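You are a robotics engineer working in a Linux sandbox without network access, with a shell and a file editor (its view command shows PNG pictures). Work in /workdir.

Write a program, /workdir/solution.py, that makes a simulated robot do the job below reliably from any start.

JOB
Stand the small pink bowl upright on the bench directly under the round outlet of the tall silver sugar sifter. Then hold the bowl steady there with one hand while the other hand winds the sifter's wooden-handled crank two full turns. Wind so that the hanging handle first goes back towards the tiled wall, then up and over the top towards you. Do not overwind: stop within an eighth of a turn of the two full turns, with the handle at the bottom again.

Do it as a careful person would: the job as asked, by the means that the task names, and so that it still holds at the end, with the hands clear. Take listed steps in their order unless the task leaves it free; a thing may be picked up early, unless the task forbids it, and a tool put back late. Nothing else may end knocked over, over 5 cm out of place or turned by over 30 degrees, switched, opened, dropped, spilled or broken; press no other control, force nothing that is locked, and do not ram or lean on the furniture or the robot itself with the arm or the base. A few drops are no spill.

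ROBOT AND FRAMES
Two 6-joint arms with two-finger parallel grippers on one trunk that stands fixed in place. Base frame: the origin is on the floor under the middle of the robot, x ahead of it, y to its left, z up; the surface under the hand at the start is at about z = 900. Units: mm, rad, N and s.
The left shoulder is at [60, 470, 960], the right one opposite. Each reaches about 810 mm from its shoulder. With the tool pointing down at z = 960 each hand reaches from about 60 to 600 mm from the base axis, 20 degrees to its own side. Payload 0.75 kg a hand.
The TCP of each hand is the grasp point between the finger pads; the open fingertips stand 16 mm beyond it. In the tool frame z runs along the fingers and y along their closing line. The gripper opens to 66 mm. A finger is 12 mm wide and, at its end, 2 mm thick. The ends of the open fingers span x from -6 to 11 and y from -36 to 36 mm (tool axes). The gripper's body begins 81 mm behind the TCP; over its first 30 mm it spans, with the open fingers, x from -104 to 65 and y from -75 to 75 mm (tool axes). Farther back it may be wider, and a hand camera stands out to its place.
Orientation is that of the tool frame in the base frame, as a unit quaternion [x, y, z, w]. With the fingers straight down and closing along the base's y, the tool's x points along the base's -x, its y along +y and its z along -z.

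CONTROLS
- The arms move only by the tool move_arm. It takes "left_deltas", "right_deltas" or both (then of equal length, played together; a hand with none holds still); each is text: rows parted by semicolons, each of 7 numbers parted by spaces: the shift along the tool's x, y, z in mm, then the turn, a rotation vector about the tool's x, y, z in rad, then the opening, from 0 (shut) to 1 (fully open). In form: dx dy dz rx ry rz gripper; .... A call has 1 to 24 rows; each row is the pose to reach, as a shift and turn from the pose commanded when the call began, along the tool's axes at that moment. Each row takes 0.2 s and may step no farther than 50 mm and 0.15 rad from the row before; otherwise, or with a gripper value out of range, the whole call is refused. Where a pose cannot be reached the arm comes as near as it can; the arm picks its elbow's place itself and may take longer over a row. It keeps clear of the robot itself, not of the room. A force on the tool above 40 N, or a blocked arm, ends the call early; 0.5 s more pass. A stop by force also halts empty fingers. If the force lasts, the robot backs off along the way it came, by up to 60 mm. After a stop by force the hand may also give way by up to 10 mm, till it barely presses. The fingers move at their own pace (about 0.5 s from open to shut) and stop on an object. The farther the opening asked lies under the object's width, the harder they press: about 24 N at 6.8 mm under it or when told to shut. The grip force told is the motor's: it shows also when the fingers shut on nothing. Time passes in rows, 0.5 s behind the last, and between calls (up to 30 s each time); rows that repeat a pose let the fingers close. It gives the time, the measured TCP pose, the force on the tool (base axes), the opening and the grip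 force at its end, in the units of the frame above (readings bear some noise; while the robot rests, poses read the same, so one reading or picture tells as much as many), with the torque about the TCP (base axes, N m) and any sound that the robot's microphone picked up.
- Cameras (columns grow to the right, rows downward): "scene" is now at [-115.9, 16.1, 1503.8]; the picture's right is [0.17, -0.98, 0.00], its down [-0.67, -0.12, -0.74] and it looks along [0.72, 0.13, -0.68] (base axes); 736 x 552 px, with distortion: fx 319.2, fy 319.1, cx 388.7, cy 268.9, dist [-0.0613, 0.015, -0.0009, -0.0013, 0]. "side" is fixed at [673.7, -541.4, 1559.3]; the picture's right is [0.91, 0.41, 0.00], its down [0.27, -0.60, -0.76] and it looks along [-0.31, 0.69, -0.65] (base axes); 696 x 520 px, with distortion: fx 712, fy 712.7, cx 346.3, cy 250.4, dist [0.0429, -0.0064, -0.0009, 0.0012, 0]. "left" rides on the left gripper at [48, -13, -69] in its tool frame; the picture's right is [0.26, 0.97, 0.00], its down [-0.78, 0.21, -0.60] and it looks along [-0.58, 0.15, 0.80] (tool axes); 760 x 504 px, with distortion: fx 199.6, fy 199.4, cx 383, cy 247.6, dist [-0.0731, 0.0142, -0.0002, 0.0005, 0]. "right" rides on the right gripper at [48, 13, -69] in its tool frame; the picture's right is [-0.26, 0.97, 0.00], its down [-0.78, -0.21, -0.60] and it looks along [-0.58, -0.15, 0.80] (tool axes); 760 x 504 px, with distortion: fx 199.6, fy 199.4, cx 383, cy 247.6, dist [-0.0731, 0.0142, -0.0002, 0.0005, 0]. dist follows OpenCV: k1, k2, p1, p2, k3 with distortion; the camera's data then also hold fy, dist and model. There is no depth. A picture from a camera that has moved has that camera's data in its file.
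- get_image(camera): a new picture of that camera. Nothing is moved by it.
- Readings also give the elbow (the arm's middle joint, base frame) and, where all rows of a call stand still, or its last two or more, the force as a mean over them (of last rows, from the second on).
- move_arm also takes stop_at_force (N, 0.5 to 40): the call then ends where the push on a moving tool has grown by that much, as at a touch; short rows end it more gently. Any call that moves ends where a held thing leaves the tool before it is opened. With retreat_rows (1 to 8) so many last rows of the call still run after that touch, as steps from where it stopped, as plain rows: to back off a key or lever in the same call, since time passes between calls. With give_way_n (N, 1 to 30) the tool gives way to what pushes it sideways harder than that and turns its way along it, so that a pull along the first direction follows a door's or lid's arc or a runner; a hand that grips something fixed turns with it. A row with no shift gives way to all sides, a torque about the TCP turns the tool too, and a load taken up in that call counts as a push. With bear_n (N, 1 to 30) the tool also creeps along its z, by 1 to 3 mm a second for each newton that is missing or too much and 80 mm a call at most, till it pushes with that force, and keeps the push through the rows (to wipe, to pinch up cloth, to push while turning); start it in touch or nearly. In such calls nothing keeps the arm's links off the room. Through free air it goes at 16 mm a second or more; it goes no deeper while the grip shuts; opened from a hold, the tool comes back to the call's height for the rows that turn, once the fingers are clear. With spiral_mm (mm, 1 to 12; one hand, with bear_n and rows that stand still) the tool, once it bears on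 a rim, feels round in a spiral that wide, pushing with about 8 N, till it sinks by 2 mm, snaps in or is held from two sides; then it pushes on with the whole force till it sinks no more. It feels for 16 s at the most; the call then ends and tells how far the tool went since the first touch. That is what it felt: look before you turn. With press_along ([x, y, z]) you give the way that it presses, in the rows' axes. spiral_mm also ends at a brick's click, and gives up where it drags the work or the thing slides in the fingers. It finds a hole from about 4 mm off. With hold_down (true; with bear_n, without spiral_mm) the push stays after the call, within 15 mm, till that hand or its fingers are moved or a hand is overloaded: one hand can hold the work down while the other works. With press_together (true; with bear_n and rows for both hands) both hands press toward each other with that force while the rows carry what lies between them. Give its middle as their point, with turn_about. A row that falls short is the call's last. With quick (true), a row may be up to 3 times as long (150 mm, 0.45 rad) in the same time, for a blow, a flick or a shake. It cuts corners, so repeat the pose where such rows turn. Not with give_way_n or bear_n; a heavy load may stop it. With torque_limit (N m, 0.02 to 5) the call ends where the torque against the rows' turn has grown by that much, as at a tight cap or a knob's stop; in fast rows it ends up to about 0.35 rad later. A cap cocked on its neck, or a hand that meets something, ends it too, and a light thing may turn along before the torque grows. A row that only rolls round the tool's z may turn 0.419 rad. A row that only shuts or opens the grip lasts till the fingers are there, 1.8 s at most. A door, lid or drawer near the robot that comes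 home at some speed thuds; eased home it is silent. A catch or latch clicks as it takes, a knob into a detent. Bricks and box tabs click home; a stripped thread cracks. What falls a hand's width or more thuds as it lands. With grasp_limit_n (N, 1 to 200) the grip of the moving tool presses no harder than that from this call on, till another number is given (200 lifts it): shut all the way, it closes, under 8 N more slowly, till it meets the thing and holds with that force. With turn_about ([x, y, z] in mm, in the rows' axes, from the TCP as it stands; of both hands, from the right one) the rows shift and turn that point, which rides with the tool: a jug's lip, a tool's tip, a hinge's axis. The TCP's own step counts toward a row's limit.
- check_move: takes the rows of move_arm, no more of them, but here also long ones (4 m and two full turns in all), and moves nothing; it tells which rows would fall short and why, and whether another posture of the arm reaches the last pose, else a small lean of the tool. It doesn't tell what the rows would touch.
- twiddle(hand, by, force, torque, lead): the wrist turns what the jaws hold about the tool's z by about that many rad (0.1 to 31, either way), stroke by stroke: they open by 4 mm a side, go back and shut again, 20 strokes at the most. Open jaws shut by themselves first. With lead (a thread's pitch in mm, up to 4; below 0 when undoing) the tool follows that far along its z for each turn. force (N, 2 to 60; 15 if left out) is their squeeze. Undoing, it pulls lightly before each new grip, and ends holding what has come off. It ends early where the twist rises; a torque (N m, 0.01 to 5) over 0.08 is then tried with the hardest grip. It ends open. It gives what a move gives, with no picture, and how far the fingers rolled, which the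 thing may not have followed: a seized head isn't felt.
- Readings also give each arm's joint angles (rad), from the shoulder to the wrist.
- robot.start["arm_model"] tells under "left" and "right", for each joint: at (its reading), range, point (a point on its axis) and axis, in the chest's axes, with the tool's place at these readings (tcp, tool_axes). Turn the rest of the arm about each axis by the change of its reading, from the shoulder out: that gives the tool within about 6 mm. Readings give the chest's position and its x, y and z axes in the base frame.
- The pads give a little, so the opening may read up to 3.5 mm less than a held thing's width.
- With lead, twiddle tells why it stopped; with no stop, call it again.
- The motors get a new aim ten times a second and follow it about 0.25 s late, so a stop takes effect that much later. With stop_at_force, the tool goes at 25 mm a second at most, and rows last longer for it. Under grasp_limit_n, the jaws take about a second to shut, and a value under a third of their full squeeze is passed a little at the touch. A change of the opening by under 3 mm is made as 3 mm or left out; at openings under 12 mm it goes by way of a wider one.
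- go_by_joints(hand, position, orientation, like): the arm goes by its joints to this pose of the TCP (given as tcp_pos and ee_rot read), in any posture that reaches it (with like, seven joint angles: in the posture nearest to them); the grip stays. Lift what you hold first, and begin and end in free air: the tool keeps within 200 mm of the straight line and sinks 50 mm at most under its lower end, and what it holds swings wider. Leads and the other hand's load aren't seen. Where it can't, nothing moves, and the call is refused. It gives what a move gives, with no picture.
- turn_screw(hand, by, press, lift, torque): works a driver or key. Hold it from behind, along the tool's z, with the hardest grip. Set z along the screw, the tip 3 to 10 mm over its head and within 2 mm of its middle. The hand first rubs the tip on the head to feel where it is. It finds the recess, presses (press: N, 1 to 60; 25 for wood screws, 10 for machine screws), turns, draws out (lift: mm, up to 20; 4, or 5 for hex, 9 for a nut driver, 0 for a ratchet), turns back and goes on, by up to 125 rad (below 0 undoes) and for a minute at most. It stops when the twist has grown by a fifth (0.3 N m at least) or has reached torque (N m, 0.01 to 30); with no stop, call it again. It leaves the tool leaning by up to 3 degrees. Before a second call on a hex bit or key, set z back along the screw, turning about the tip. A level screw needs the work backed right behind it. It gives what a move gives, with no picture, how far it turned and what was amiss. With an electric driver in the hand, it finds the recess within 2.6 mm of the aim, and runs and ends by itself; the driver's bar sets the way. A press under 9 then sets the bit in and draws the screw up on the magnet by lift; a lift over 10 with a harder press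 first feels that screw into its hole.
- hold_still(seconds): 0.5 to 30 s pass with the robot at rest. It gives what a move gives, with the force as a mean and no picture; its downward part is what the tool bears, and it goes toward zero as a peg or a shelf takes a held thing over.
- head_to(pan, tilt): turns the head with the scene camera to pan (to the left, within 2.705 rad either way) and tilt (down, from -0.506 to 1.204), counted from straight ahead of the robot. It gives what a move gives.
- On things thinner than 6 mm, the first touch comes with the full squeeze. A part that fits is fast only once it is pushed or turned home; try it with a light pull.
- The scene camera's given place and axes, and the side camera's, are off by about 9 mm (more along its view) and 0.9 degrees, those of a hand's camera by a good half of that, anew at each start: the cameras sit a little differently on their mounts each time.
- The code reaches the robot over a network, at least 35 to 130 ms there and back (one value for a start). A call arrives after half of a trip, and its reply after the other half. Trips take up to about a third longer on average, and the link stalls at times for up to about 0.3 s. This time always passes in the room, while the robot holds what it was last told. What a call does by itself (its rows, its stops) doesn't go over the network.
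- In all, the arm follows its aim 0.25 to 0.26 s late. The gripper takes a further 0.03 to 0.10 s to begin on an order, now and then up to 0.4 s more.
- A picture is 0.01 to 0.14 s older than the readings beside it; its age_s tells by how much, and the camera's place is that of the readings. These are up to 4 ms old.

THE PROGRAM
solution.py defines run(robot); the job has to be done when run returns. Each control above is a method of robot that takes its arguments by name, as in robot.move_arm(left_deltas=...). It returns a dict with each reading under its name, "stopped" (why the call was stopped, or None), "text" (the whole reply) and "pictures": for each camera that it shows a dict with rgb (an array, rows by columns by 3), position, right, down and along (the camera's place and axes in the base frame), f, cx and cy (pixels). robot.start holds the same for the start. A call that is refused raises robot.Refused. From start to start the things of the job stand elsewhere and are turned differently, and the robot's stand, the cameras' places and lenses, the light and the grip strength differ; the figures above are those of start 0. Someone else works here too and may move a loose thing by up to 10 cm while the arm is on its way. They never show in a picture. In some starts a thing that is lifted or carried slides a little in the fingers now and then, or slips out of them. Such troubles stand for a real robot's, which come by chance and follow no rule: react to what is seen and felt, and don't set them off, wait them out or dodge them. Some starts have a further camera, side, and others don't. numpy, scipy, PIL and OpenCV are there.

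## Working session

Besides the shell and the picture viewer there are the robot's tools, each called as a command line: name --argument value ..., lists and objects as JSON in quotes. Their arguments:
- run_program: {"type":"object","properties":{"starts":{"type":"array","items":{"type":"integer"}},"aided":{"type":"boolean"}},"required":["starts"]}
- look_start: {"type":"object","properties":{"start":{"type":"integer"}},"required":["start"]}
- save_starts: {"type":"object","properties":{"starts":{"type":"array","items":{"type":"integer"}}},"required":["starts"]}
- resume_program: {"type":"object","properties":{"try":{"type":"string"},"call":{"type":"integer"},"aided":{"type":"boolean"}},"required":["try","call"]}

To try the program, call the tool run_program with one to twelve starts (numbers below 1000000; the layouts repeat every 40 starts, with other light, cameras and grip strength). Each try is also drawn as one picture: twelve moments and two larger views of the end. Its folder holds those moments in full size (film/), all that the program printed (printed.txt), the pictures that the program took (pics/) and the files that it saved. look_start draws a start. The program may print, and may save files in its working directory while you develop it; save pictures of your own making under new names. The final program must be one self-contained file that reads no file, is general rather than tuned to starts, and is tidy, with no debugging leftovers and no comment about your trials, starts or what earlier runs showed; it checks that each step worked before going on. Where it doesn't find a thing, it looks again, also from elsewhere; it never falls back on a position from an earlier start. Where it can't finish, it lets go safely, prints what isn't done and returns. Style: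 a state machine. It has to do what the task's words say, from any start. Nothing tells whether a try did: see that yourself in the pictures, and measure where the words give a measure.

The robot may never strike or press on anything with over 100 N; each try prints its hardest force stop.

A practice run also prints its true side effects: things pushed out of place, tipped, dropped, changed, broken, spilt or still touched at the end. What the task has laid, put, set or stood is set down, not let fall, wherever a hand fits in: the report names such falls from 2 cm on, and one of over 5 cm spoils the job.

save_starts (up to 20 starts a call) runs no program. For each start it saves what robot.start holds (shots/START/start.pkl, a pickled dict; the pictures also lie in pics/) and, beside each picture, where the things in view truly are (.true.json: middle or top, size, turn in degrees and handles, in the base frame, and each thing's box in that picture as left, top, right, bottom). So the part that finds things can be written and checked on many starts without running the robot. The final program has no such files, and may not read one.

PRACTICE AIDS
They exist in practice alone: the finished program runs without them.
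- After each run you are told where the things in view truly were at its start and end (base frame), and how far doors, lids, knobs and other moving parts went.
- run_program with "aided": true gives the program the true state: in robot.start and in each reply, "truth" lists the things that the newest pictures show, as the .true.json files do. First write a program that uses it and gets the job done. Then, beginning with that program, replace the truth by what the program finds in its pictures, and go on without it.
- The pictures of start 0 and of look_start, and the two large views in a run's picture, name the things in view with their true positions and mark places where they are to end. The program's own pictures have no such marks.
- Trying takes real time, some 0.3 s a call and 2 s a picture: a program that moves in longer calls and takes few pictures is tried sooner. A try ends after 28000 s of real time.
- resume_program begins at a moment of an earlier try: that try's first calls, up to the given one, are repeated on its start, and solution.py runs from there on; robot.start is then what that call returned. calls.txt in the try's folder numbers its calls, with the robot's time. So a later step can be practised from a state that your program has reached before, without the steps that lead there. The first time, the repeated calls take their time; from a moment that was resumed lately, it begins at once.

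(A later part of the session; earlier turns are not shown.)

```bash
cd /workdir && cat dev/see.py
```

```text
class View:
    """A picture, freed of its distortion, with maps of its edges by direction."""

    WAYS = 12

    def __init__(self, picture):
        rgb, self.focal = picture["rgb"], picture["f"]
        self.position = np.array(picture["position"], float)
        self.axes = Rotation.from_matrix(
            np.array([picture[k] for k in ("right", "down", "along")]).T).as_matrix()
        lens = np.array([[self.focal, 0, picture["cx"]],
                         [0, picture.get("fy", self.focal), picture["cy"]], [0, 0, 1]])
        self.size = np.array(rgb.shape[1::-1]) + 60
        ideal = np.array([[self.focal, 0, self.size[0] / 2], [0, self.focal, self.size[1] / 2], [0, 0, 1]])
        maps = cv2.initUndistortRectifyMap(lens, np.array(picture.get("dist", [0.0] * 5)), None, ideal,
                                           tuple(int(n) for n in self.size), cv2.CV_32FC1)
        self.rgb = cv2.remap(rgb.astype(np.float32), *maps, cv2.INTER_LINEAR, borderMode=cv2.BORDER_REPLICATE)
        self.seen = cv2.remap(np.ones(rgb.shape[:2], np.uint8), *maps, cv2.INTER_NEAREST) > 0
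        self.seen[[0, -1]] = self.seen[:, [0, -1]] = False
        self.white = np.percentile(self.rgb[self.seen].mean(1), 85)
        self.log = cv2.GaussianBlur(np.log(self.rgb + 0.12 * self.white), (0, 0), 0.9)
        black = cv2.GaussianBlur(self.rgb.max(2), (0, 0), 1.5) < 0.22 * self.white
        self.dark = cv2.dilate(black.astype(np.uint8), np.ones((5, 5))) > 0

    def project(self, points):
        local = (points - self.position) @ self.axes
        return local[..., :2] / np.maximum(local[..., 2:], 5) * self.focal + self.size / 2

    def ray(self, pixel):
        return self.axes @ unit([*((pixel - self.size / 2) / self.focal), 1])

    def lookup(self, image, pixels, layer=None):
        u, v = np.moveaxis(np.clip(np.rint(pixels), 0, self.size - 1).astype(int), -1, 0)
        return image[v, u] if layer is None else image[layer, v, u]

    def directions(self, ends):
        """Which map of edges goes with each piece of a line, given by the pixels of its ends."""
        way = ends[..., 1, :] - ends[..., 0, :]
        return np.rint(np.arctan2(way[..., 0], -way[..., 1]) / np.pi * self.WAYS).astype(int) % self.WAYS

    def edges(self, image, hidden=None):
        """For each direction of a normal, how clearly an edge lies at each pixel (0 to 1)."""
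        gx, gy = (cv2.Sobel(image, -1, *order, scale=0.125) for order in ((1, 0), (0, 1)))
        xx, xy, yy = (gx * gx).sum(2), (gx * gy).sum(2), (gy * gy).sum(2)
        floor = 0.02 ** 2 + 0.8 * cv2.GaussianBlur(xx + yy, (0, 0), 2.5)
        unknown = ~self.seen if hidden is None else ~self.seen | hidden
        layers = []
        for a in np.arange(self.WAYS) * np.pi / self.WAYS:
            c, s = np.float32([np.cos(a), np.sin(a)])
            across = c * c * xx + 2 * c * s * xy + s * s * yy
            layer = np.maximum(across - 5 * (xx + yy - across), 0) / (0.5 * (xx + yy) + floor)
            layers.append(np.where(unknown, np.float32(0.15), np.minimum(layer, 1)))
        return layers


def fit(view, layers, outline, place, count, blurs=(4, 3, 2, 1.5, 1, 0.7, 0.5, 0.5), tries=6000):
    """Fit a model's edges to a picture by drawing its parameters ever more narrowly.

    The `count` parameters are in units of their expected spread. outline(x) gives the edges in
    sight, as short pieces, and place(pieces, x) puts these where the parameters x say.
    Returns the best parameters and the mean clearness of the edges there.
    """
    random = np.random.default_rng(0)
    best, spread, kept = np.zeros(count), 1.3 * np.eye(count), np.zeros((1, count))
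    for blur in blurs:
        pieces = outline(best)
        ends = view.project(place(pieces, best))
        pixels, layer = ends.mean(1), view.directions(ends)
        slopes = np.stack([view.project(place(pieces, best + 0.1 * step)).mean(1) - pixels
                           for step in np.eye(count)]).astype(np.float32) * 10
        maps = np.stack([cv2.GaussianBlur(m, (0, 0), blur) for m in layers])
        drawn = kept[random.integers(len(kept), size=tries)] + random.normal(size=(tries, count)) @ spread
        drawn[:len(kept)] = kept
        shift = (drawn - best).astype(np.float32)
        u, v = (np.clip(shift @ slopes[..., k] + np.float32(pixels[:, k] + 0.5), 0, view.size[k] - 1)
                .astype(np.int32) for k in (0, 1))
        clearness = maps[layer, v, u].mean(1)
        order = np.argsort(0.004 / (1 + 0.4 * blur) * (drawn ** 2).sum(1) - clearness)
        kept, best = drawn[order[:40]], drawn[order[0]]
        spread = 0.55 * np.linalg.cholesky(np.cov(kept.T) + 1e-6 * np.eye(count)).T
    return kept[:10].mean(0), float(clearness[order[0]])


def chain(corners, step):
    """A line through corners, cut into short pieces."""
    points = [p for a, b in zip(corners[:-1], corners[1:])
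              for p in np.linspace(a, b, int(np.linalg.norm(np.subtract(b, a)) / step) + 2)[:-1]]
    points = np.array(points + [corners[-1]], float)
    return np.stack([points[:-1], points[1:]], 1)


FINGER_EDGE = [[16.9, 11.8, -16.0], [10.7, -0.4, 14.0], [0.0, 0.0, 14.0], [-8.0, 0.0, -26.0]]


def camera_offset(view, position, frame, gap):
    """How far (tool axes) a hand's camera sits from its stated place, by where it sees the fingers."""
    edge = chain(FINGER_EDGE, 1.5) + [0, gap / 2, 0]
    pieces = np.vstack([edge, edge * [1, -1, 1]])
    shade = np.minimum(view.rgb.max(2, keepdims=True) / view.white, 0.5).repeat(3, 2)
    layers = view.edges(cv2.GaussianBlur(0.5 * shade, (0, 0), 0.9))
    x, clearness = fit(view, layers, lambda x: pieces, lambda p, x: position + (p - 4.5 * x) @ frame.T, 3,
                       blurs=(6, 4, 3, 2, 1.5, 1, 0.7, 0.5), tries=3000)
    return 4.5 * x, clearness


class Solid:
    """A convex body: the edges that it shows to an eye, and the points that it hides."""

    def __init__(self, points, step=4.0):
        hull = ConvexHull(points)
        self.normals, self.offsets = hull.equations[:, :3], hull.equations[:, 3]
        pieces, faces = [], []
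        for face, (corners, beside) in enumerate(zip(hull.simplices, hull.neighbors)):
            for k, other in enumerate(beside):
                if other > face and self.normals[face] @ self.normals[other] < 0.9999:
                    pieces.append(chain(points[np.delete(corners, k)], step))
                    faces += [(face, other)] * len(pieces[-1])
        self.pieces, self.faces = np.vstack(pieces), np.array(faces)
        self.sharp = (self.normals[self.faces[:, 0]] * self.normals[self.faces[:, 1]]).sum(1) < 0.5

    def edges(self, eye):
        facing = (self.normals @ eye + self.offsets > 0)[self.faces].sum(1)
        return self.pieces[(facing == 1) | (self.sharp & (facing == 2))]

    def hides(self, eye, points):
        start, rate = self.normals @ eye + self.offsets + 0.3, (points - eye) @ self.normals.T + 1e-9
        enter = np.where(rate < 0, -start / rate, 0).max(1)
        leave = np.where(rate > 0, -start / rate, 1).min(1)
        return enter < np.minimum(leave, 1)


RING = np.array([[np.cos(a), np.sin(a)] for a in np.arange(48) * np.pi / 24])


def turned(*profile, step=4.0):
    """An upright round body from (radius, height) pairs."""
    return Solid(np.array([[*(r * p), z] for r, z in profile for p in RING]), step)


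def peg(radius, y0, y1, z, step):
    return Solid(np.array([[radius * c, y, z + radius * s] for y in (y0, y1) for c, s in RING[::2]]), step)


def block(xs, ys, zs):
    return Solid(np.array([[x, y, z] for x in xs for y in ys for z in zs], float))


# The sifter about the spot on the bench under its outlet, the crank about its axle, the bowl about its foot.
AXLE = np.array([0.0, 0.0, 200.0])
CRANK_RADIUS = 85.0
SIFTER = [turned((49.4, 225), (62, 330)), turned((51.7, 166), (51.7, 225)),
          block((50, 144), (-16, 16), (187, 212)), block((112, 144), (-16, 16), (11, 187)),
          block((93.5, 198.6), (-78, 78), (0, 11))]
CRANK = [peg(11.8, -127, -64, -CRANK_RADIUS, 1.5), peg(10, -67.4, -52, 0, 3.0),
         block((-7, 7), (-63, -57), (-CRANK_RADIUS, 0))]
BOWL_RADIUS, BOWL_HEIGHT = 41.1, 56.0
BOWL = [turned((24.6, 0), (33.0, 9), (37.7, 21.4), (BOWL_RADIUS, BOWL_HEIGHT - 1), step=2.0)]


def outline(view, bodies, poses):
    """The edges in sight of each body (a list of solids), in that body's own frame."""
    found = []
    for body, (axes, origin) in zip(bodies, poses):
        pieces = np.vstack([solid.edges((view.position - origin) @ axes) for solid in body])
        points = pieces.mean(1) @ axes.T + origin
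        shown = view.lookup(view.seen, view.project(points))
        for other, (other_axes, other_origin) in zip(bodies, poses):
            for solid in other:
                shown &= ~solid.hides((view.position - other_origin) @ other_axes,
                                      (points - other_origin) @ other_axes)
        found.append(pieces[shown])
    return found


def placed(pieces, poses):
    return np.vstack([part @ axes.T + origin for part, (axes, origin) in zip(pieces, poses)])


def match(view, layers, bodies, poses, count, **options):
    """Fit bodies whose poses are poses(x) to a picture."""
    return fit(view, layers, lambda x: outline(view, bodies, poses(x)),
               lambda pieces, x: placed(pieces, poses(x)), count, **options)


def sifter_poses(spot, angle, tilt=np.eye(3)):
    """Poses of the sifter and its crank."""
    return [(tilt, spot), (tilt @ turn(-LEFT * np.radians(angle)), spot + tilt @ AXLE)]


def bench_grid(xs, ys, step):
    return np.array([[x, y, BENCH] for x in np.arange(*xs, step) for y in np.arange(*ys, step)])


def search_sifter(view):
    """The spot under the outlet from a picture of the whole bench, and how clear the match is."""
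    layers = view.edges(view.log, view.dark)
    maps = np.stack([cv2.GaussianBlur(m, (0, 0), 1.5) for m in layers])
    shifts = np.vstack([bench_grid((-60, 60), (-60, 60), 5.0) + (z - BENCH) * UP for z in (-16, 0, 16)])
    found = []
    for middle in bench_grid((520, 800), (-300, 350), 120.0):
        poses = sifter_poses(middle, 0)
        pieces = placed(outline(view, [SIFTER, CRANK], poses), poses)[::2]
        scores = view.lookup(maps, view.project(pieces.mean(1) + shifts[:, None]),
                             view.directions(view.project(pieces))).mean(1)
        found.append((scores.max(), middle + shifts[scores.argmax()]))
    fits = []
    for _, spot in sorted(found, key=lambda f: -f[0])[:3]:
        def poses(x):
            return sifter_poses(spot + x[:3] * [12, 6, 10], 0, turn(x[3:] * 0.012))
        x, clearness = match(view, layers, [SIFTER, CRANK], poses, 6, blurs=(2, 1.5, 1, 0.7, 0.5), tries=2500)
        fits.append((clearness, poses(x)[0][1]))
    clearness, spot = max(fits, key=lambda f: f[0])
    return spot, clearness


def bowl_layers(view):
    """Edge maps that favour the bowl's outline, and how pink each pixel is beside the bench's wood."""
    log = np.log(cv2.GaussianBlur(view.rgb, (0, 0), 1.0) + 2)
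    pixels = view.project(bench_grid((330, 700), (-300, 400), 10.0))
    wood = np.median(view.lookup(log, pixels)[view.lookup(view.seen & ~view.dark, pixels)], 0)
    red, green, blue = np.moveaxis(log - wood, 2, 0)
    tint = red - green - 0.25 * (red - blue)
    pink = np.interp(tint, [0.02, 0.08, 0.22, 0.34], [0, 1, 1, -0.5]).astype(np.float32)
    pink[view.dark | ~view.seen] = 0.2
    return view.edges(np.dstack([view.log, 2 * np.clip(tint, -0.02, 0.14)]), view.dark), pink


def pinkness(view, pink, rims):
    """By how much the picture is pinker just inside these rims than outside them."""
    ring = np.c_[RING, np.zeros(len(RING))]
    inner, middle, outer = (view.lookup(pink, view.project(rims[:, None] + ring * r)).mean(1)
                            for r in (37, 22, 60))
    return 0.7 * inner + 0.3 * middle - np.maximum(outer, 0)


def search_bowl(view, spots):
    """The foot of the bowl, standing at or near one of the spots; its axes; how clear and how pink it is."""
    layers, pink = bowl_layers(view)
    rims = spots + BOWL_HEIGHT * UP
    scores = pinkness(view, pink, rims)
    order = np.argsort(-scores)[:400]
    ring = np.c_[RING, np.zeros(len(RING))] * BOWL_RADIUS
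    ends = view.project(rims[order, None, None] + np.stack([ring, np.roll(ring, 1, 0)], 1))
    maps = np.stack([cv2.GaussianBlur(m, (0, 0), 2.0) for m in layers])
    scores = scores[order] + 2 * view.lookup(maps, ends.mean(2), view.directions(ends)).mean(1)
    return fit_bowl(view, spots[order[scores.argmax()]], np.eye(3), 5, 3, (layers, pink))


def fit_bowl(view, foot, axes, shift, tilt, prepared=None):
    """Fit the bowl near a pose that is known to `shift` mm and `tilt` degrees."""
    layers, pink = prepared or bowl_layers(view)

    def poses(x):
        leaning = turn(np.radians(tilt) * np.r_[x[3:], 0]) @ axes
        return [(leaning, foot + (axes - leaning)[:, 2] * BOWL_HEIGHT + shift * x[:3])]

    x, clearness = match(view, layers, [BOWL], poses, 5, tries=3000)
    axes, foot = poses(x)[0]
    return foot, axes, clearness, pinkness(view, pink, (foot + axes[:, 2] * BOWL_HEIGHT)[None])[0]


def fit_sifter(view, pivot, spot, angle, shift, tilt, slack, lean=np.eye(3)):
    """Fit sifter and crank in a hand's picture. The picture may be turned about the pivot (the TCP).

    Returns the spot under the outlet with that turn taken out, the turn, the crank's angle, the clearness.
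    """
    def poses(x):
        leaning = turn(np.radians(tilt) * x[3:6]) @ lean
        return sifter_poses(pivot + leaning @ (spot + shift * x[:3] - pivot), angle + slack * x[6], leaning)

    x, clearness = match(view, view.edges(view.log, view.dark), [SIFTER, CRANK], poses, 7,
                         blurs=(5, 4, 3, 2.5, 2, 1.5, 1, 0.7, 0.5, 0.5), tries=8000)
    return spot + shift * x[:3], poses(x)[0][0], angle + slack * x[6], clearness
```

```bash
cd /workdir && cat dev/wind1.py && cat dev/e6.py && cat dev/spy.py && cat dev/vis.py
```

```text
class Stroke:
    """Postures that carry the handle round with the elbow parked, so that only the wrist lifts."""

    RADIUS = 85.0

    def __init__(self, arm, centre):
        self.arm, self.centre = arm, np.array(centre, float)
        out = self.centre - arm.shoulder
        self.far = 90 + np.degrees(np.arctan2(out[2], out[0]))
        self.longest = np.linalg.norm(self.point(self.far) - arm.shoulder)
        self.shortest = np.linalg.norm(self.point(self.far + 180) - arm.shoulder)
        self.wrists = np.arange(-1.75, 1.75, 0.02)
        low, high = arm.straight + 0.1, 1.7
        for _ in range(12):
            self.elbow = (low + high) / 2
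            if max(self.span(w) for w in self.wrists[50:95:2]) > self.longest:
                low = self.elbow
            else:
                high = self.elbow
        self.spans = np.array([self.span(w) for w in self.wrists])

    def point(self, angle):
        a = np.radians(angle)
        return self.centre + self.RADIUS * np.array([np.sin(a), 0, -np.cos(a)])

    def bent(self, wrist):
        return np.array([0.6, 0.6, self.elbow, 0.3 * np.tanh((wrist / 0.6) ** 3), wrist, 1.57])

    def span(self, wrist):
        return np.linalg.norm(self.arm.forward(self.bent(wrist))[0] - self.arm.shoulder)

    def posture(self, angle, aside=0.0):
        """Joint angles at a crank angle; the wrist bends up beyond the far point, down before it."""
        target, top = self.point(angle) - aside * LEFT, self.spans.argmax()
        distance = np.linalg.norm(target - self.arm.shoulder)
        share = max(0.0, distance - self.shortest) / (self.longest - self.shortest)
        distance -= (self.longest - self.spans[top]) * share ** 3
        part = slice(top + 1) if angle > self.far else slice(None, top - 1, -1)
        return self.pointed(np.interp(distance, self.spans[part], self.wrists[part]), target)

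    def pointed(self, wrist, target):
        """With this wrist bend, the TCP on the line from the shoulder to the target."""
        arm, q = self.arm, self.bent(wrist)
        target = arm.shoulder + unit(target - arm.shoulder) * self.span(wrist)
        for _ in range(8):
            tcp, axes, jacobian, _ = arm.forward(q)
            q[:2] += np.linalg.lstsq(jacobian[:3, :2], target - tcp, rcond=None)[0]
            q[5] += np.arctan(axes[1, 1] / axes[1, 0])
        return q

    def flip(self, angle, aside):
        """Postures from wrist up to wrist down, in a plane beside the handle's end."""
        target = self.point(angle) - aside * LEFT - self.arm.shoulder
        path = []
        for wrist in np.linspace(self.posture(angle, aside)[4], self.posture(angle - 360, aside)[4], 22)[1:]:
            stretch = np.sqrt((self.span(wrist) ** 2 - target[1] ** 2) / (target[0] ** 2 + target[2] ** 2))
            path.append(self.pointed(wrist, self.arm.shoulder + target * [stretch, 1, stretch]))
        return path

    def angle(self, position, frame, guess):
        """The crank angle near `guess` that best suits a handle between the fingers."""
        angles = guess + np.arange(-60, 60, 0.5)
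        local = np.array([self.point(a) - position for a in angles])
        across = local @ frame[:, 1]
        depth = local @ unit(frame[:, 2] * [1, 0, 1])
        best = np.argmin(across ** 2 + 0.05 * depth ** 2)
        return angles[best], across[best], depth[best]
def run(robot):
    spy,rig=resumed(robot,'008_start5',37)
    try: job(rig)
    finally: spy.save()
def job(rig):
    R=rig.right
    def crank():
        return things(rig.call('get_image',camera='right')).get('sugar sifter crank',{}).get('now')
    s=Stroke(R,[590,20-112,1100]); F=5.0
    def on(a):
        R.opening=50/66
        if a==0: R.swing(s.posture(a,70))
        else: R.follow(s.flip(a+360,70))
        R.follow([s.posture(a,d) for d in (50,30,15,0)]); print('at',R.position-s.point(a),crank())
        R.grip(0,5); print('gripped',R.gap,R.position-s.point(a),crank())
    def off(a):
        R.follow([s.posture(a)]*2); R.grip(50); R.follow([s.posture(a,d) for d in (20,45,70)]); print('off',crank())
    def wind(a,end):
        nonlocal F
        got=a
        while a<end:
            to=min(a+30,end); aa=np.linspace(a,to,5)[1:]
            push=[]
            for x in aa:
                t=np.array([np.cos(np.radians(x)),0,np.sin(np.radians(x))]); y=R.forward(s.posture(x))[1][:,1]; c=t@y
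                push.append(F*(y*c+0.25*t)/(c*c+0.25))
            ok=R.follow([s.posture(x) for x in aa],push); a=to
            got,ac,dp=s.angle(R.position,R.frame,to)
            print('to %.0f got %.0f across %.1f depth %.1f dy %.1f'%(to,got,ac,dp,R.position[1]-s.centre[1]),'true',crank(),'f',np.round(rig.now['right_force']),R.gap,'dq',np.round((R.angles-s.posture(to))*1000))
            if not ok: return None
        return got
    on(0); a=wind(0,200)
    if a is None: return
    off(a); a-=360; on(a); a=wind(a,200)
    if a is None: return
    off(a); a-=360; on(a); a=wind(a,0)
    if a is None: return
    off(a); rig.call('get_image',camera='side')


import pickle as _pk
np.set_printoptions(precision=1, suppress=True, linewidth=200)
class Spy:
    """development only: records every reply"""
    def __init__(s, robot):
        s.r=robot; s.start=robot.start; s.Refused=robot.Refused; s.log=[('start',{}, {k:v for k,v in robot.start.items() if k!='pictures'})]
    def __getattr__(s, name):
        def f(**k):
            r=getattr(s.r,name)(**k); d={a:b for a,b in r.items() if a!='pictures'}
            d['cams']={c:{a:b for a,b in p.items() if a!='rgb'} for c,p in r.get('pictures',{}).items()}
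            s.log.append((name,k,d))
            if r.get('stopped'): print('   STOP call',len(s.log)-1,r['stopped'][:150])
            return r
        return f
    def save(s): _pk.dump(s.log,open('log.pkl','wb'))
def things(r):
    return {a['name']:a for a in r.get('truth',[])}
def resumed(robot, run, call):
    """development only: a Rig at a moment of an earlier try"""
    log=_pk.load(open('/workdir/runs/%s/log.pkl'%run,'rb'))[:call+1]
    now={}
    for n,k,d in log: now.update(d)
    now.update({k:v for k,v in robot.start.items() if v is not None}); spy=Spy(robot); spy.start=now; spy.log=list(log)
    rig=Rig(spy)
    for arm in (rig.left,rig.right):
        s=arm.side; cur={}
        for n,k,d in log:
            cur.update(d)
            meas=(np.array(cur[s+'_tcp_pos']),Rotation.from_quat(cur[s+'_ee_rot']).as_matrix())
            if n=='start': sent=meas
            elif n=='go_by_joints' and k['hand']==s: sent=(np.array(k['position']),Rotation.from_quat(k['orientation']).as_matrix())
            elif n=='move_arm' and k.get(s+'_deltas'):
                v=np.array(k[s+'_deltas'].split(';')[-1].split(),float); arm.opening=v[6]
                sent=meas if d.get('stopped') else (sent[0]+sent[1]@v[:3],sent[1]@turn(v[3:6]))
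        arm.sent=sent
    return spy,rig
import sys,pickle,json,glob,time
for f in ('core','see'): exec(open('/workdir/dev/%s.py'%f).read())
np.set_printoptions(precision=1,suppress=True,linewidth=220)
def start(s): return pickle.load(open(f'/workdir/shots/{s}/start.pkl','rb'))
def truth(s):
    th={}
    for f in glob.glob(f'/workdir/shots/{s}/pics/*.true.json'):
        for t in json.load(open(f))['things']: th[t['name']]=t
    return th
def draw(view,sets,box=None,z=1.5,text=''):
    im=np.clip(view.rgb[:,:,::-1]*(200/view.white),0,255).astype(np.uint8)
    im=cv2.resize(im,None,fx=z,fy=z,interpolation=cv2.INTER_CUBIC)
    for pts,c in zip(sets,[(0,255,0),(255,255,0),(255,0,255),(0,255,255)]):
        for u,v in (view.project(pts.mean(1))+0.5)*z-0.5: cv2.circle(im,(int(round(u)),int(round(v))),1,c,-1)
    if box is not None:
        u,v,w,h=box; im=cv2.getRectSubPix(im,(int(w*z),int(h*z)),(float(u*z),float(v*z)))
    cv2.putText(im,text,(4,14),0,0.45,(0,255,255),1)
    return im
def sheet(ims,n,out='/tmp/a.png'):
    ims=list(ims)
    while len(ims)%n: ims.append(ims[0]*0)
    cv2.imwrite(out,np.vstack([np.hstack(ims[i:i+n]) for i in range(0,len(ims),n)]))
def runpics(run,cam):
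    """(call, picture, readings so far, truth) for each picture of a run"""
    log=pickle.load(open('/workdir/runs/%s/log.pkl'%run,'rb')); now={}; out=[]
    files=sorted(glob.glob('/workdir/runs/%s/pics/*_%s.png'%(run,cam)))[1:]; T={}
    for i,(n,k,d) in enumerate(log):
        now={**now,**d}; T={**T,**{t['name']:t for t in d.get('truth',[]) or []}}
        if n=='get_image' and k['camera']==cam: out.append([i,dict(d['cams'][cam]),now,T])
    out=out[-len(files):]; files=files[-len(out):]
    for o,f in zip(out,files): o[1]['rgb']=cv2.imread(f)[:,:,::-1]
    return out
def tool(now,side): return np.array(now[side+'_tcp_pos']),Rotation.from_quat(now[side+'_ee_rot']).as_matrix()
def mount(s,side):
    st=start(s); v=View(st['pictures'][side]); p,R=tool(st,side); return R.T@(v.position-p)+camera_offset(v,p,R,66)[0]
def handview(pic,now,side,m):
    v=View(pic); p,R=tool(now,side); v.position=p+R@m; return v,p,R
```

```bash
cd /workdir && cat dev/e4.py; cat dev/tile.py; cat dev/lag.py; ls runs
```

```text
def rim_pose(bowl, az, dip, flare=6):
    side=heading(az+90); a=heading(az,dip)
    closing=-(side*np.cos(np.radians(flare))-UP*np.sin(np.radians(flare)))
    along=a-closing*(a@closing)
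    return bowl+side*38.5+UP*43, tool_frame(along,closing)
def crank_frame(arm,p,k,dip):
    d=p-arm.shoulder; e=np.arctan2(d[2],d[0])-np.radians(dip); c=np.sqrt(1-k*k)
    z=np.array([c*np.cos(e),k,c*np.sin(e)])
    return tool_frame(z,np.cross(z,LEFT))
def run(robot):
    spy=Spy(robot)
    try: job(Rig(spy))
    finally: spy.save()
def job(rig):
    L,R=rig.left,rig.right; T={}
    def pic(c,tag=''):
        T.update(things(rig.call('get_image',camera=c))); b=T.get('small bowl',{})
        print('pic',len(rig.robot.log)-1,c,tag,'bowl',b.get('centre'),b.get('tilt'),'crank',T.get('sugar sifter crank',{}).get('now'),'L',L.position,L.gap,'R',R.position,R.gap)
    T.update(things(rig.now)); S=np.array(T['sugar sifter stand']['top'])
    L.anchor(); R.anchor(); p=np.array([330,290,1120.]); fr=rim_pose(p,-20,55)[1]
    q,m=L.solve(p,fr,[0.6,-0.3,1.9,-0.4,0.8,-2.6]); print(q*100,m); L.swing(q); print(L.position-p, L.angles*100)
    p=np.array([440,-290,1110.]); q,m=R.solve(p,crank_frame(R,p,0.5,20),[0.5,0,2,0,-0.5,1.57]); print(q*100,m); R.swing(q); print(R.position-p,R.angles*100)
    rig.call('head_to',pan=0.08,tilt=0.65); pic('scene'); pic('left'); pic('right')
    B=np.array(T['small bowl']['centre'])-UP*28
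    def az_of(P): d=P-L.shoulder; return np.degrees(np.arctan2(d[1],d[0]))+16
    dip=46
    L.opening=44/66
    p,fr=rim_pose(B,az_of(B),dip)
    L.settle(p+UP*90-heading(az_of(B))*40,fr,4); pic('left','above'); pic('scene')
    B=np.array(T['small bowl']['centre'])-UP*28; p,fr=rim_pose(B,az_of(B),dip)
    L.settle(p+UP*45,fr); pic('left','above2')
    L.settle(p,fr,stride=10); pic('left','at'); pic('side')
    L.grip(0,20); pic('left','gripped'); pic('side')
    L.line(p+UP*12,fr,6); pic('left','lifted')
    d=unit(S-B); M=S-d*min(70,np.linalg.norm(S-B))
    p,fr=rim_pose(M,az_of(S),dip); L.settle(p+UP*10,fr,3,12); pic('left','mid'); pic('side')
    p,fr=rim_pose(S,az_of(S),dip); L.settle(p+UP*6,fr,2,10); pic('left','over'); pic('side')
    L.line(p-UP*3,fr,4); pic('left','down'); pic('side'); pic('scene'); pic('right')
    C=S+[0,-106,200]; far=C+85*unit((C-R.shoulder)*[1,0,1]); k=unit(far-R.shoulder)[1]
    def at(a): a=np.radians(a); return C+85*np.array([np.sin(a),0,-np.cos(a)])
    def pose(a): return at(a),crank_frame(R,at(a),k,10*max(0,np.cos(np.radians(a))))
    p,fr=pose(0)
    R.settle(p-fr[:,2]*120+UP*25,fr,4); pic('right','far')
    R.settle(p-fr[:,2]*55,fr); pic('right','near')
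    R.settle(p,fr,stride=10); pic('right','at'); R.grip(0,20); pic('right','gripped')
    C=R.position+UP*85; th=0; F=4.0
    for it in range(40):
        to=min(th+30,720); aa=np.linspace(th,to,4)[1:]
        tang=[np.array([np.cos(a),0,np.sin(a)]) for a in np.radians(aa)]
        R.goal=R.solve(*pose(th),R.goal)[0]
        R.follow(R.plan([pose(a) for a in aa]),[F*t for t in tang])
        d=R.position-C; a=np.degrees(np.arctan2(d[0],-d[2])); th+=(a-th+180)%360-180
        J=R.forward(R.goal)[2][:3]; ct=((J.T@tang[-1])**2*R.YIELD).sum()/1000
        F=np.clip(F+0.5*np.radians(to-th)*85/(ct+0.5),0,15); rho=np.hypot(d[0],d[2])-85; C=C+0.4*rho*unit(d*[1,0,1])
        print('wind to %.0f got %.0f F %.1f ct %.1f rho %.1f dy %.1f'%(to,th,F,ct,rho,d[1]),'force',rig.now['right_force'],R.gap,R.angles*100)
        if it%2==1 and it<14: pic('right')
        if th>714: break
    pic('right'); pic('left'); pic('scene')
    p,fr=R.position,R.frame; R.goal=R.angles; R.way*=0; R.line(p,fr); R.grip(56); R.line(p-fr[:,2]*90,fr); pic('right')
    p,fr=L.position,L.frame; L.grip(36); pic('left'); L.line(p+UP*5-fr[:,2]*45,fr,8); L.line(p+UP*45-heading(az_of(S))*130,fr); pic('left'); pic('scene')
import sys, cv2, numpy as np, os
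out=sys.argv[1]; n=int(sys.argv[2]); w=int(sys.argv[3]); ims=[]
for f in sys.argv[4:]:
    im=cv2.imread(f); h=int(w*0.72); s=min(w/im.shape[1],h/im.shape[0])
    im=cv2.resize(im,None,fx=s,fy=s,interpolation=cv2.INTER_AREA if s<1 else cv2.INTER_CUBIC); o=np.zeros((h,w,3),np.uint8); o[:im.shape[0],:im.shape[1]]=im[:h,:w]
    cv2.putText(o,f.replace('runs/','')[-44:],(5,16),0,0.5,(0,255,0),1); ims.append(o)
while len(ims)%n: ims.append(ims[0]*0)
cv2.imwrite(out,np.vstack([np.hstack(ims[i:i+n]) for i in range(0,len(ims),n)]))
import pickle,sys,numpy as np
exec(open('/workdir/dev/core.py').read())
np.set_printoptions(precision=1,suppress=True,linewidth=220)
class Fake:
    def __init__(s,st): s.start=st
def lags(run,side='right',a=0,b=10**9):
    log=pickle.load(open(run+'/log.pkl','rb'))
    rig=Rig(Fake(log[0][2])); arm=getattr(rig,side); s=side; out=[]
    for i,(n,k,d) in enumerate(log):
        q0=arm.angles
        rig.now={**rig.now,**d}; meas=(arm.position,arm.frame)
        if n=='start': sent=meas; continue
        elif n=='go_by_joints' and k['hand']==s: sent=(np.array(k['position']),Rotation.from_quat(k['orientation']).as_matrix())
        elif n=='move_arm' and k.get(s+'_deltas'):
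            v=np.array(k[s+'_deltas'].split(';')[-1].split(),float)
            sent=meas if d.get('stopped') else (sent[0]+sent[1]@v[:3],sent[1]@turn(v[3:6]))
        else: continue
        if not a<=i<=b: continue
        q=arm.angles; qc,m=arm.solve(*sent,q); qm,_=arm.solve(*meas,q)
        J=arm.forward(q)[2].copy(); J[:3]/=1000
        w=np.r_[rig.now[s+'_force'],rig.now[s+'_ft_torque']]
        out.append((i,q,(qc-qm)*1000,-J.T@w,(q-q0)*1000,d.get('stopped'),w))
    return out
if __name__=='__main__':
    for i,q,l,t,dq,st,w in lags(sys.argv[1],sys.argv[2],*map(int,sys.argv[3:])):
        print(i,'q',q*100,'lag',l,'tau',t,'moved',np.round(dq),'S' if st else '')
003_start5
004_start5
005_start12
005_start24
005_start37
005_start52
006_start12
006_start24
006_start37
007_start5
008_start5
009_start5
010_start5
011_start5
012_start5
013_start5
014_start5
015_start5
```

```bash
cd /workdir && python dev/tile.py /tmp/a.png 2 800 start0/pics/000_scene.png start0/pics/000_side.png start0/pics/000_left.png start0/pics/000_right.png; ls runs/008_start5 runs/008_start5/pics | head -80; cat runs/008_start5/printed.txt | head -60
```

```text
runs/008_start5:
calls.txt
film
film.png
log.pkl
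pics
printed.txt
solution.py

runs/008_start5/pics:
000_left.json
000_left.png
000_right.json
000_right.png
000_scene.json
000_scene.png
000_side.json
000_side.png
009_scene.json
009_scene.png
010_left.json
010_left.png
011_right.json
011_right.png
013_left.json
013_left.png
014_scene.json
014_scene.png
016_left.json
016_left.png
022_left.json
022_left.png
023_side.json
023_side.png
025_left.json
025_left.png
026_side.json
026_side.png
028_left.json
028_left.png
032_left.json
032_left.png
033_side.json
033_side.png
035_left.json
035_left.png
036_side.json
036_side.png
038_left.json
038_left.png
039_side.json
039_side.png
040_scene.json
040_scene.png
041_right.json
041_right.png
043_right.json
043_right.png
045_right.json
045_right.png
048_right.json
048_right.png
050_right.json
050_right.png
053_right.json
053_right.png
057_right.json
057_right.png
060_right.json
060_right.png
064_right.json
064_right.png
067_right.json
067_right.png
071_right.json
071_right.png
074_right.json
074_right.png
106_right.json
106_right.png
[  63.9  -49.4  196.4   -9.6  105.6 -279.8] 0.0005937552245384384
[0.2 0.9 0.4] [  63.4  -49.6  196.5   -9.1  105.4 -280.1]
[ 36.9 -30.2 243.1 -27.9 -60.  179.2] 0.042367089407452305
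[-0.9 -0.9  0.1] [ 36.7 -30.7 243.3 -28.4 -59.3 179.8]
pic 7 scene  bowl [491.0, 74.0, 928.0] 0 crank 0.0 L [ 330.3  291.2 1119.9] 66.0 R [ 438.6 -291.3 1109.8] 66.0
pic 8 left  bowl [491.0, 74.0, 928.0] 0 crank 0.0 L [ 330.3  291.2 1119.9] 66.0 R [ 438.6 -291.3 1109.8] 66.0
pic 9 right  bowl [491.0, 74.0, 928.0] 0 crank 0.0 L [ 330.3  291.2 1119.9] 66.0 R [ 438.6 -291.3 1109.8] 66.0
pic 11 left above bowl [491.0, 74.0, 928.0] 0 crank 0.0 L [ 471.4  127.  1033.3] 44.0 R [ 438.6 -291.3 1109.8] 66.0
pic 12 scene  bowl [491.0, 74.0, 928.0] 0 crank 0.0 L [ 471.4  127.  1033.3] 44.0 R [ 438.6 -291.3 1109.8] 66.0
pic 14 left above2 bowl [491.0, 74.0, 928.0] 0 crank 0.0 L [507.7 107.7 989.2] 44.0 R [ 438.6 -291.3 1109.8] 66.0
pic 19 left at bowl [487.0, 74.0, 930.0] 7 crank 0.0 L [507.1 107.4 941.6] 44.1 R [ 438.6 -291.3 1109.8] 66.0
pic 20 side  bowl [487.0, 74.0, 931.0] 7 crank 0.0 L [507.1 107.4 941.6] 44.1 R [ 438.6 -291.3 1109.8] 66.0
pic 22 left gripped bowl [488.0, 78.0, 932.0] 12 crank 0.0 L [507.5 107.7 941.3] 13.7 R [ 438.5 -291.5 1109.8] 66.0
pic 23 side  bowl [488.0, 78.0, 932.0] 12 crank 0.0 L [507.5 107.7 941.3] 13.7 R [ 438.5 -291.5 1109.8] 66.0
pic 25 left lifted bowl [497.0, 73.0, 935.0] 21 crank 0.0 L [509.3 110.6 947.6] 9.0 R [ 438.5 -291.5 1109.8] 66.0
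pic 28 left mid bowl [534.0, 51.0, 936.0] 16 crank 0.0 L [545.   88.7 952.7] 9.4 R [ 438.5 -291.5 1109.8] 66.0
pic 29 side  bowl [534.0, 51.0, 936.0] 16 crank 0.0 L [545.   88.7 952.7] 9.4 R [ 438.5 -291.5 1109.8] 66.0
pic 31 left over bowl [594.0, 17.0, 933.0] 16 crank 0.0 L [604.5  54.7 949.6] 9.3 R [ 438.4 -291.5 1109.8] 66.0
pic 32 side  bowl [594.0, 17.0, 933.0] 16 crank 0.0 L [604.5  54.7 949.6] 9.3 R [ 438.4 -291.5 1109.8] 66.0
pic 34 left down bowl [597.0, 17.0, 934.0] 18 crank 0.0 L [607.5  56.  946.6] 9.0 R [ 438.4 -291.5 1109.8] 66.0
pic 35 side  bowl [597.0, 17.0, 934.0] 18 crank 0.0 L [607.5  56.  946.6] 9.0 R [ 438.4 -291.5 1109.8] 66.0
pic 36 scene  bowl [597.0, 17.0, 934.0] 18 crank 0.0 L [607.5  56.  946.6] 9.0 R [ 438.4 -291.5 1109.8] 66.0
pic 37 right  bowl [597.0, 17.0, 934.0] 18 crank 0.0 L [607.5  56.  946.6] 9.0 R [ 438.4 -291.5 1109.8] 66.0
pic 39 right far bowl [598.0, 18.0, 934.0] 18 crank 0.0 L [607.7  56.5 945.8] 8.9 R [ 487.8 -148.3 1046.8] 66.0
pic 41 right near bowl [598.0, 18.0, 934.0] 19 crank 0.0 L [607.7  56.7 945.7] 8.9 R [ 543.  -115.9 1018.7] 66.0
pic 43 right at bowl [598.0, 18.0, 934.0] 19 crank 0.0 L [607.8  56.7 945.7] 8.9 R [ 589.5  -85.  1016.1] 66.0
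pic 45 right gripped bowl [598.0, 18.0, 934.0] 19 crank 0.0 L [607.8  56.7 945.6] 8.9 R [ 590.1  -85.1 1016.5] 23.6
wind to 30 got 29 F 4.2 ct 1.9 rho 2.4 dy -0.2 force [-21.7, -12.1, -3.5] 22.5 [ 60.9  62.3 142.1  14.1 -44.2 145.7]
wind to 59 got 55 F 5.1 ct 3.6 rho 5.5 dy -0.9 force [-20.4, -10.4, -9.3] 20.8 [ 57.4  69.8 125.7   7.3 -42.8 145.7]
pic 48 right  bowl [598.0, 18.0, 934.0] 19 crank 51.4 L [607.7  56.7 945.6] 8.9 R [ 664.4  -86.  1048.3] 20.8
wind to 85 got 75 F 6.4 ct 4.7 rho 5.8 dy -1.8 force [-9.8, -5.3, -8.7] 20.4 [ 55.3  73.8 114.7   0.  -45.4 145.7]
wind to 105 got 93 F 8.1 ct 4.9 rho 4.6 dy -3.1 force [24.0, 12.4, -22.1] 20.4 [ 54.8  73.8 109.4  -1.  -45.9 144. ]
pic 51 right  bowl [598.0, 17.0, 934.0] 19 crank 90.0 L [607.8  56.7 945.6] 8.9 R [ 684.1  -88.2 1103.2] 20.4
   STOP call 52 stopped in row 3 (right hand): the force on the tool passed its limit at 40 N (the readings are from after the stop); the commanded pose is now the me
wind to 123 got 96 F 12.3 ct 4.3 rho 3.3 dy -2.9 force [-3.1, -0.9, -2.1] 20.2 [ 54.8  73.8 108.6  -0.7 -46.4 143.3]
   STOP call 53 stopped in row 4 (right hand): the force on the tool passed its limit at 40 N (the readings are from after the stop); the commanded pose is now the me
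wind to 126 got 98 F 15.0 ct 4.2 rho 2.5 dy -3.0 force [5.9, 3.4, 1.3] 20.2 [ 54.8  73.8 108.   -1.4 -46.8 143.8]
pic 54 right  bowl [598.0, 18.0, 934.0] 19 crank 95.5 L [607.8  56.7 945.8] 8.9 R [ 684.4  -88.1 1111.5] 20.2
   STOP call 55 stopped in row 3 (right hand): the force on the tool passed its limit at 40 N (the readings are from after the stop); the commanded pose is now the me
wind to 128 got 98 F 15.0 ct 4.0 rho 1.1 dy -3.3 force [10.8, 6.7, 1.0] 20.2 [ 54.8  73.7 108.4  -0.7 -46.8 143.3]
   STOP call 56 stopped in row 3 (right hand): the force on the tool passed its limit at 40 N (the readings are from after the stop); the commanded pose is now the me
wind to 128 got 98 F 15.0 ct 4.0 rho 0.6 dy -3.1 force [2.7, 3.1, 0.0] 20.2 [ 54.8  73.7 108.4  -1.2 -46.9 143.5]
pic 57 right  bowl [599.0, 17.0, 934.0] 19 crank 95.4 L [607.6  56.5 946. ] 8.8 R [ 683.9  -88.2 1111.7] 20.2
   STOP call 58 stopped in row 3 (right hand): the force on the tool passed its limit at 40 N (the readings are from after the stop); the commanded pose is now the me
wind to 128 got 98 F 15.0 ct 4.0 rho 0.0 dy -3.4 force [0.5, 0.9, -1.1] 20.3 [ 54.8  73.7 108.7  -1.4 -47.6 143.6]
   STOP call 59 stopped in row 3 (right hand): the force on the tool passed its limit at 40 N (the readings are from after the stop); the commanded pose is now the me
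wind to 128 got 99 F 15.0 ct 4.0 rho -0.0 dy -3.4 force [4.2, 3.8, -0.6] 20.3 [ 54.8  73.7 108.7  -0.9 -48.  142.8]
pic 60 right  bowl [599.0, 17.0, 934.0] 19 crank 95.6 L [607.6  56.4 946. ] 8.8 R [ 683.5  -88.5 1112. ] 20.3
   STOP call 61 stopped in row 3 (right hand): the force on the tool passed its limit at 40 N (the readings are from after the stop); the commanded pose is now the me
wind to 129 got 99 F 15.0 ct 4.0 rho -0.1 dy -3.5 force [12.9, 7.7, 1.5] 20.3 [ 54.6  73.7 108.9  -1.6 -48.2 143.5]
   STOP call 62 stopped in row 3 (right hand): the force on the tool passed its limit at 40 N (the readings are from after the stop); the commanded pose is now the me
wind to 129 got 99 F 15.0 ct 4.0 rho -0.0 dy -3.5 force [14.5, 9.6, 1.0] 20.3 [ 54.6  73.7 108.9  -1.9 -48.2 143.8]
pic 63 right  bowl [599.0, 17.0, 934.0] 19 crank 95.7 L [607.6  56.4 946. ] 8.8 R [ 683.4  -88.6 1112.2] 20.3
   STOP call 64 stopped in row 3 (right hand): the force on the tool passed its limit at 40 N (the readings are from after the stop); the commanded pose is now the me
wind to 129 got 98 F 15.0 ct 4.0 rho -1.3 dy -4.2 force [-4.6, -3.4, -0.3] 20.6 [ 54.6  73.3 109.6  -1.9 -48.7 143.8]
   STOP call 65 stopped in row 3 (right hand): the force on the tool passed its limit at 40 N (the readings are from after the stop); the commanded pose is now the me
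wind to 128 got 99 F 15.0 ct 4.0 rho -0.7 dy -4.2 force [14.4, 9.0, 1.4] 20.6 [ 54.6  73.3 109.6  -2.1 -48.7 143.8]
pic 66 right  bowl [599.0, 17.0, 934.0] 19 crank 95.7 L [607.6  56.5 946. ] 8.8 R [ 682.3  -89.3 1111.7] 20.6
   STOP call 67 stopped in row 3 (right hand): the force on the tool passed its limit at 40 N (the readings are from after the stop); the commanded pose is now the me
wind to 129 got 101 F 15.0 ct 4.0 rho 0.5 dy -4.1 force [24.5, 16.5, 4.5] 20.5 [ 54.6  73.3 108.7  -1.9 -48.7 143.5]
```

View /tmp/a.png

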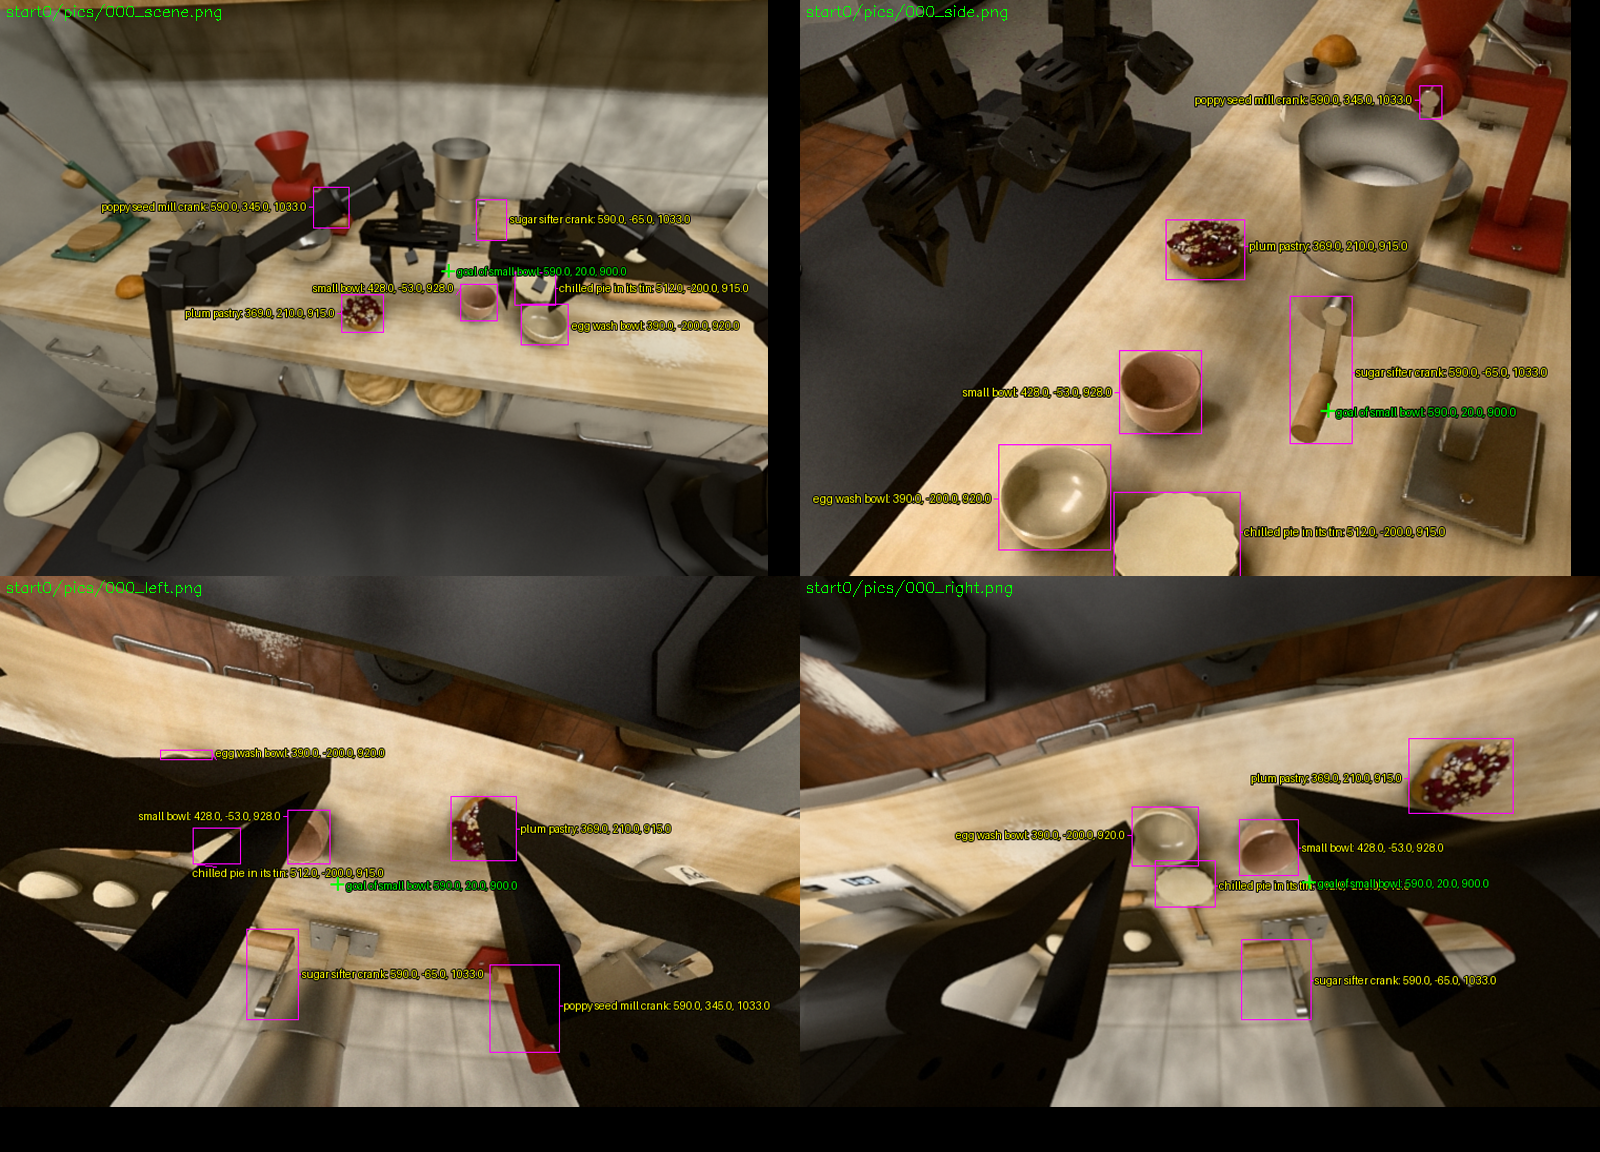

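```bash
cd /workdir && p=runs/008_start5/pics; python dev/tile.py /tmp/a.png 3 640 $p/009_scene.png $p/010_left.png $p/011_right.png $p/013_left.png $p/016_left.png $p/022_left.png $p/023_side.png $p/038_left.png $p/039_side.png
```

```text
(no output)
```

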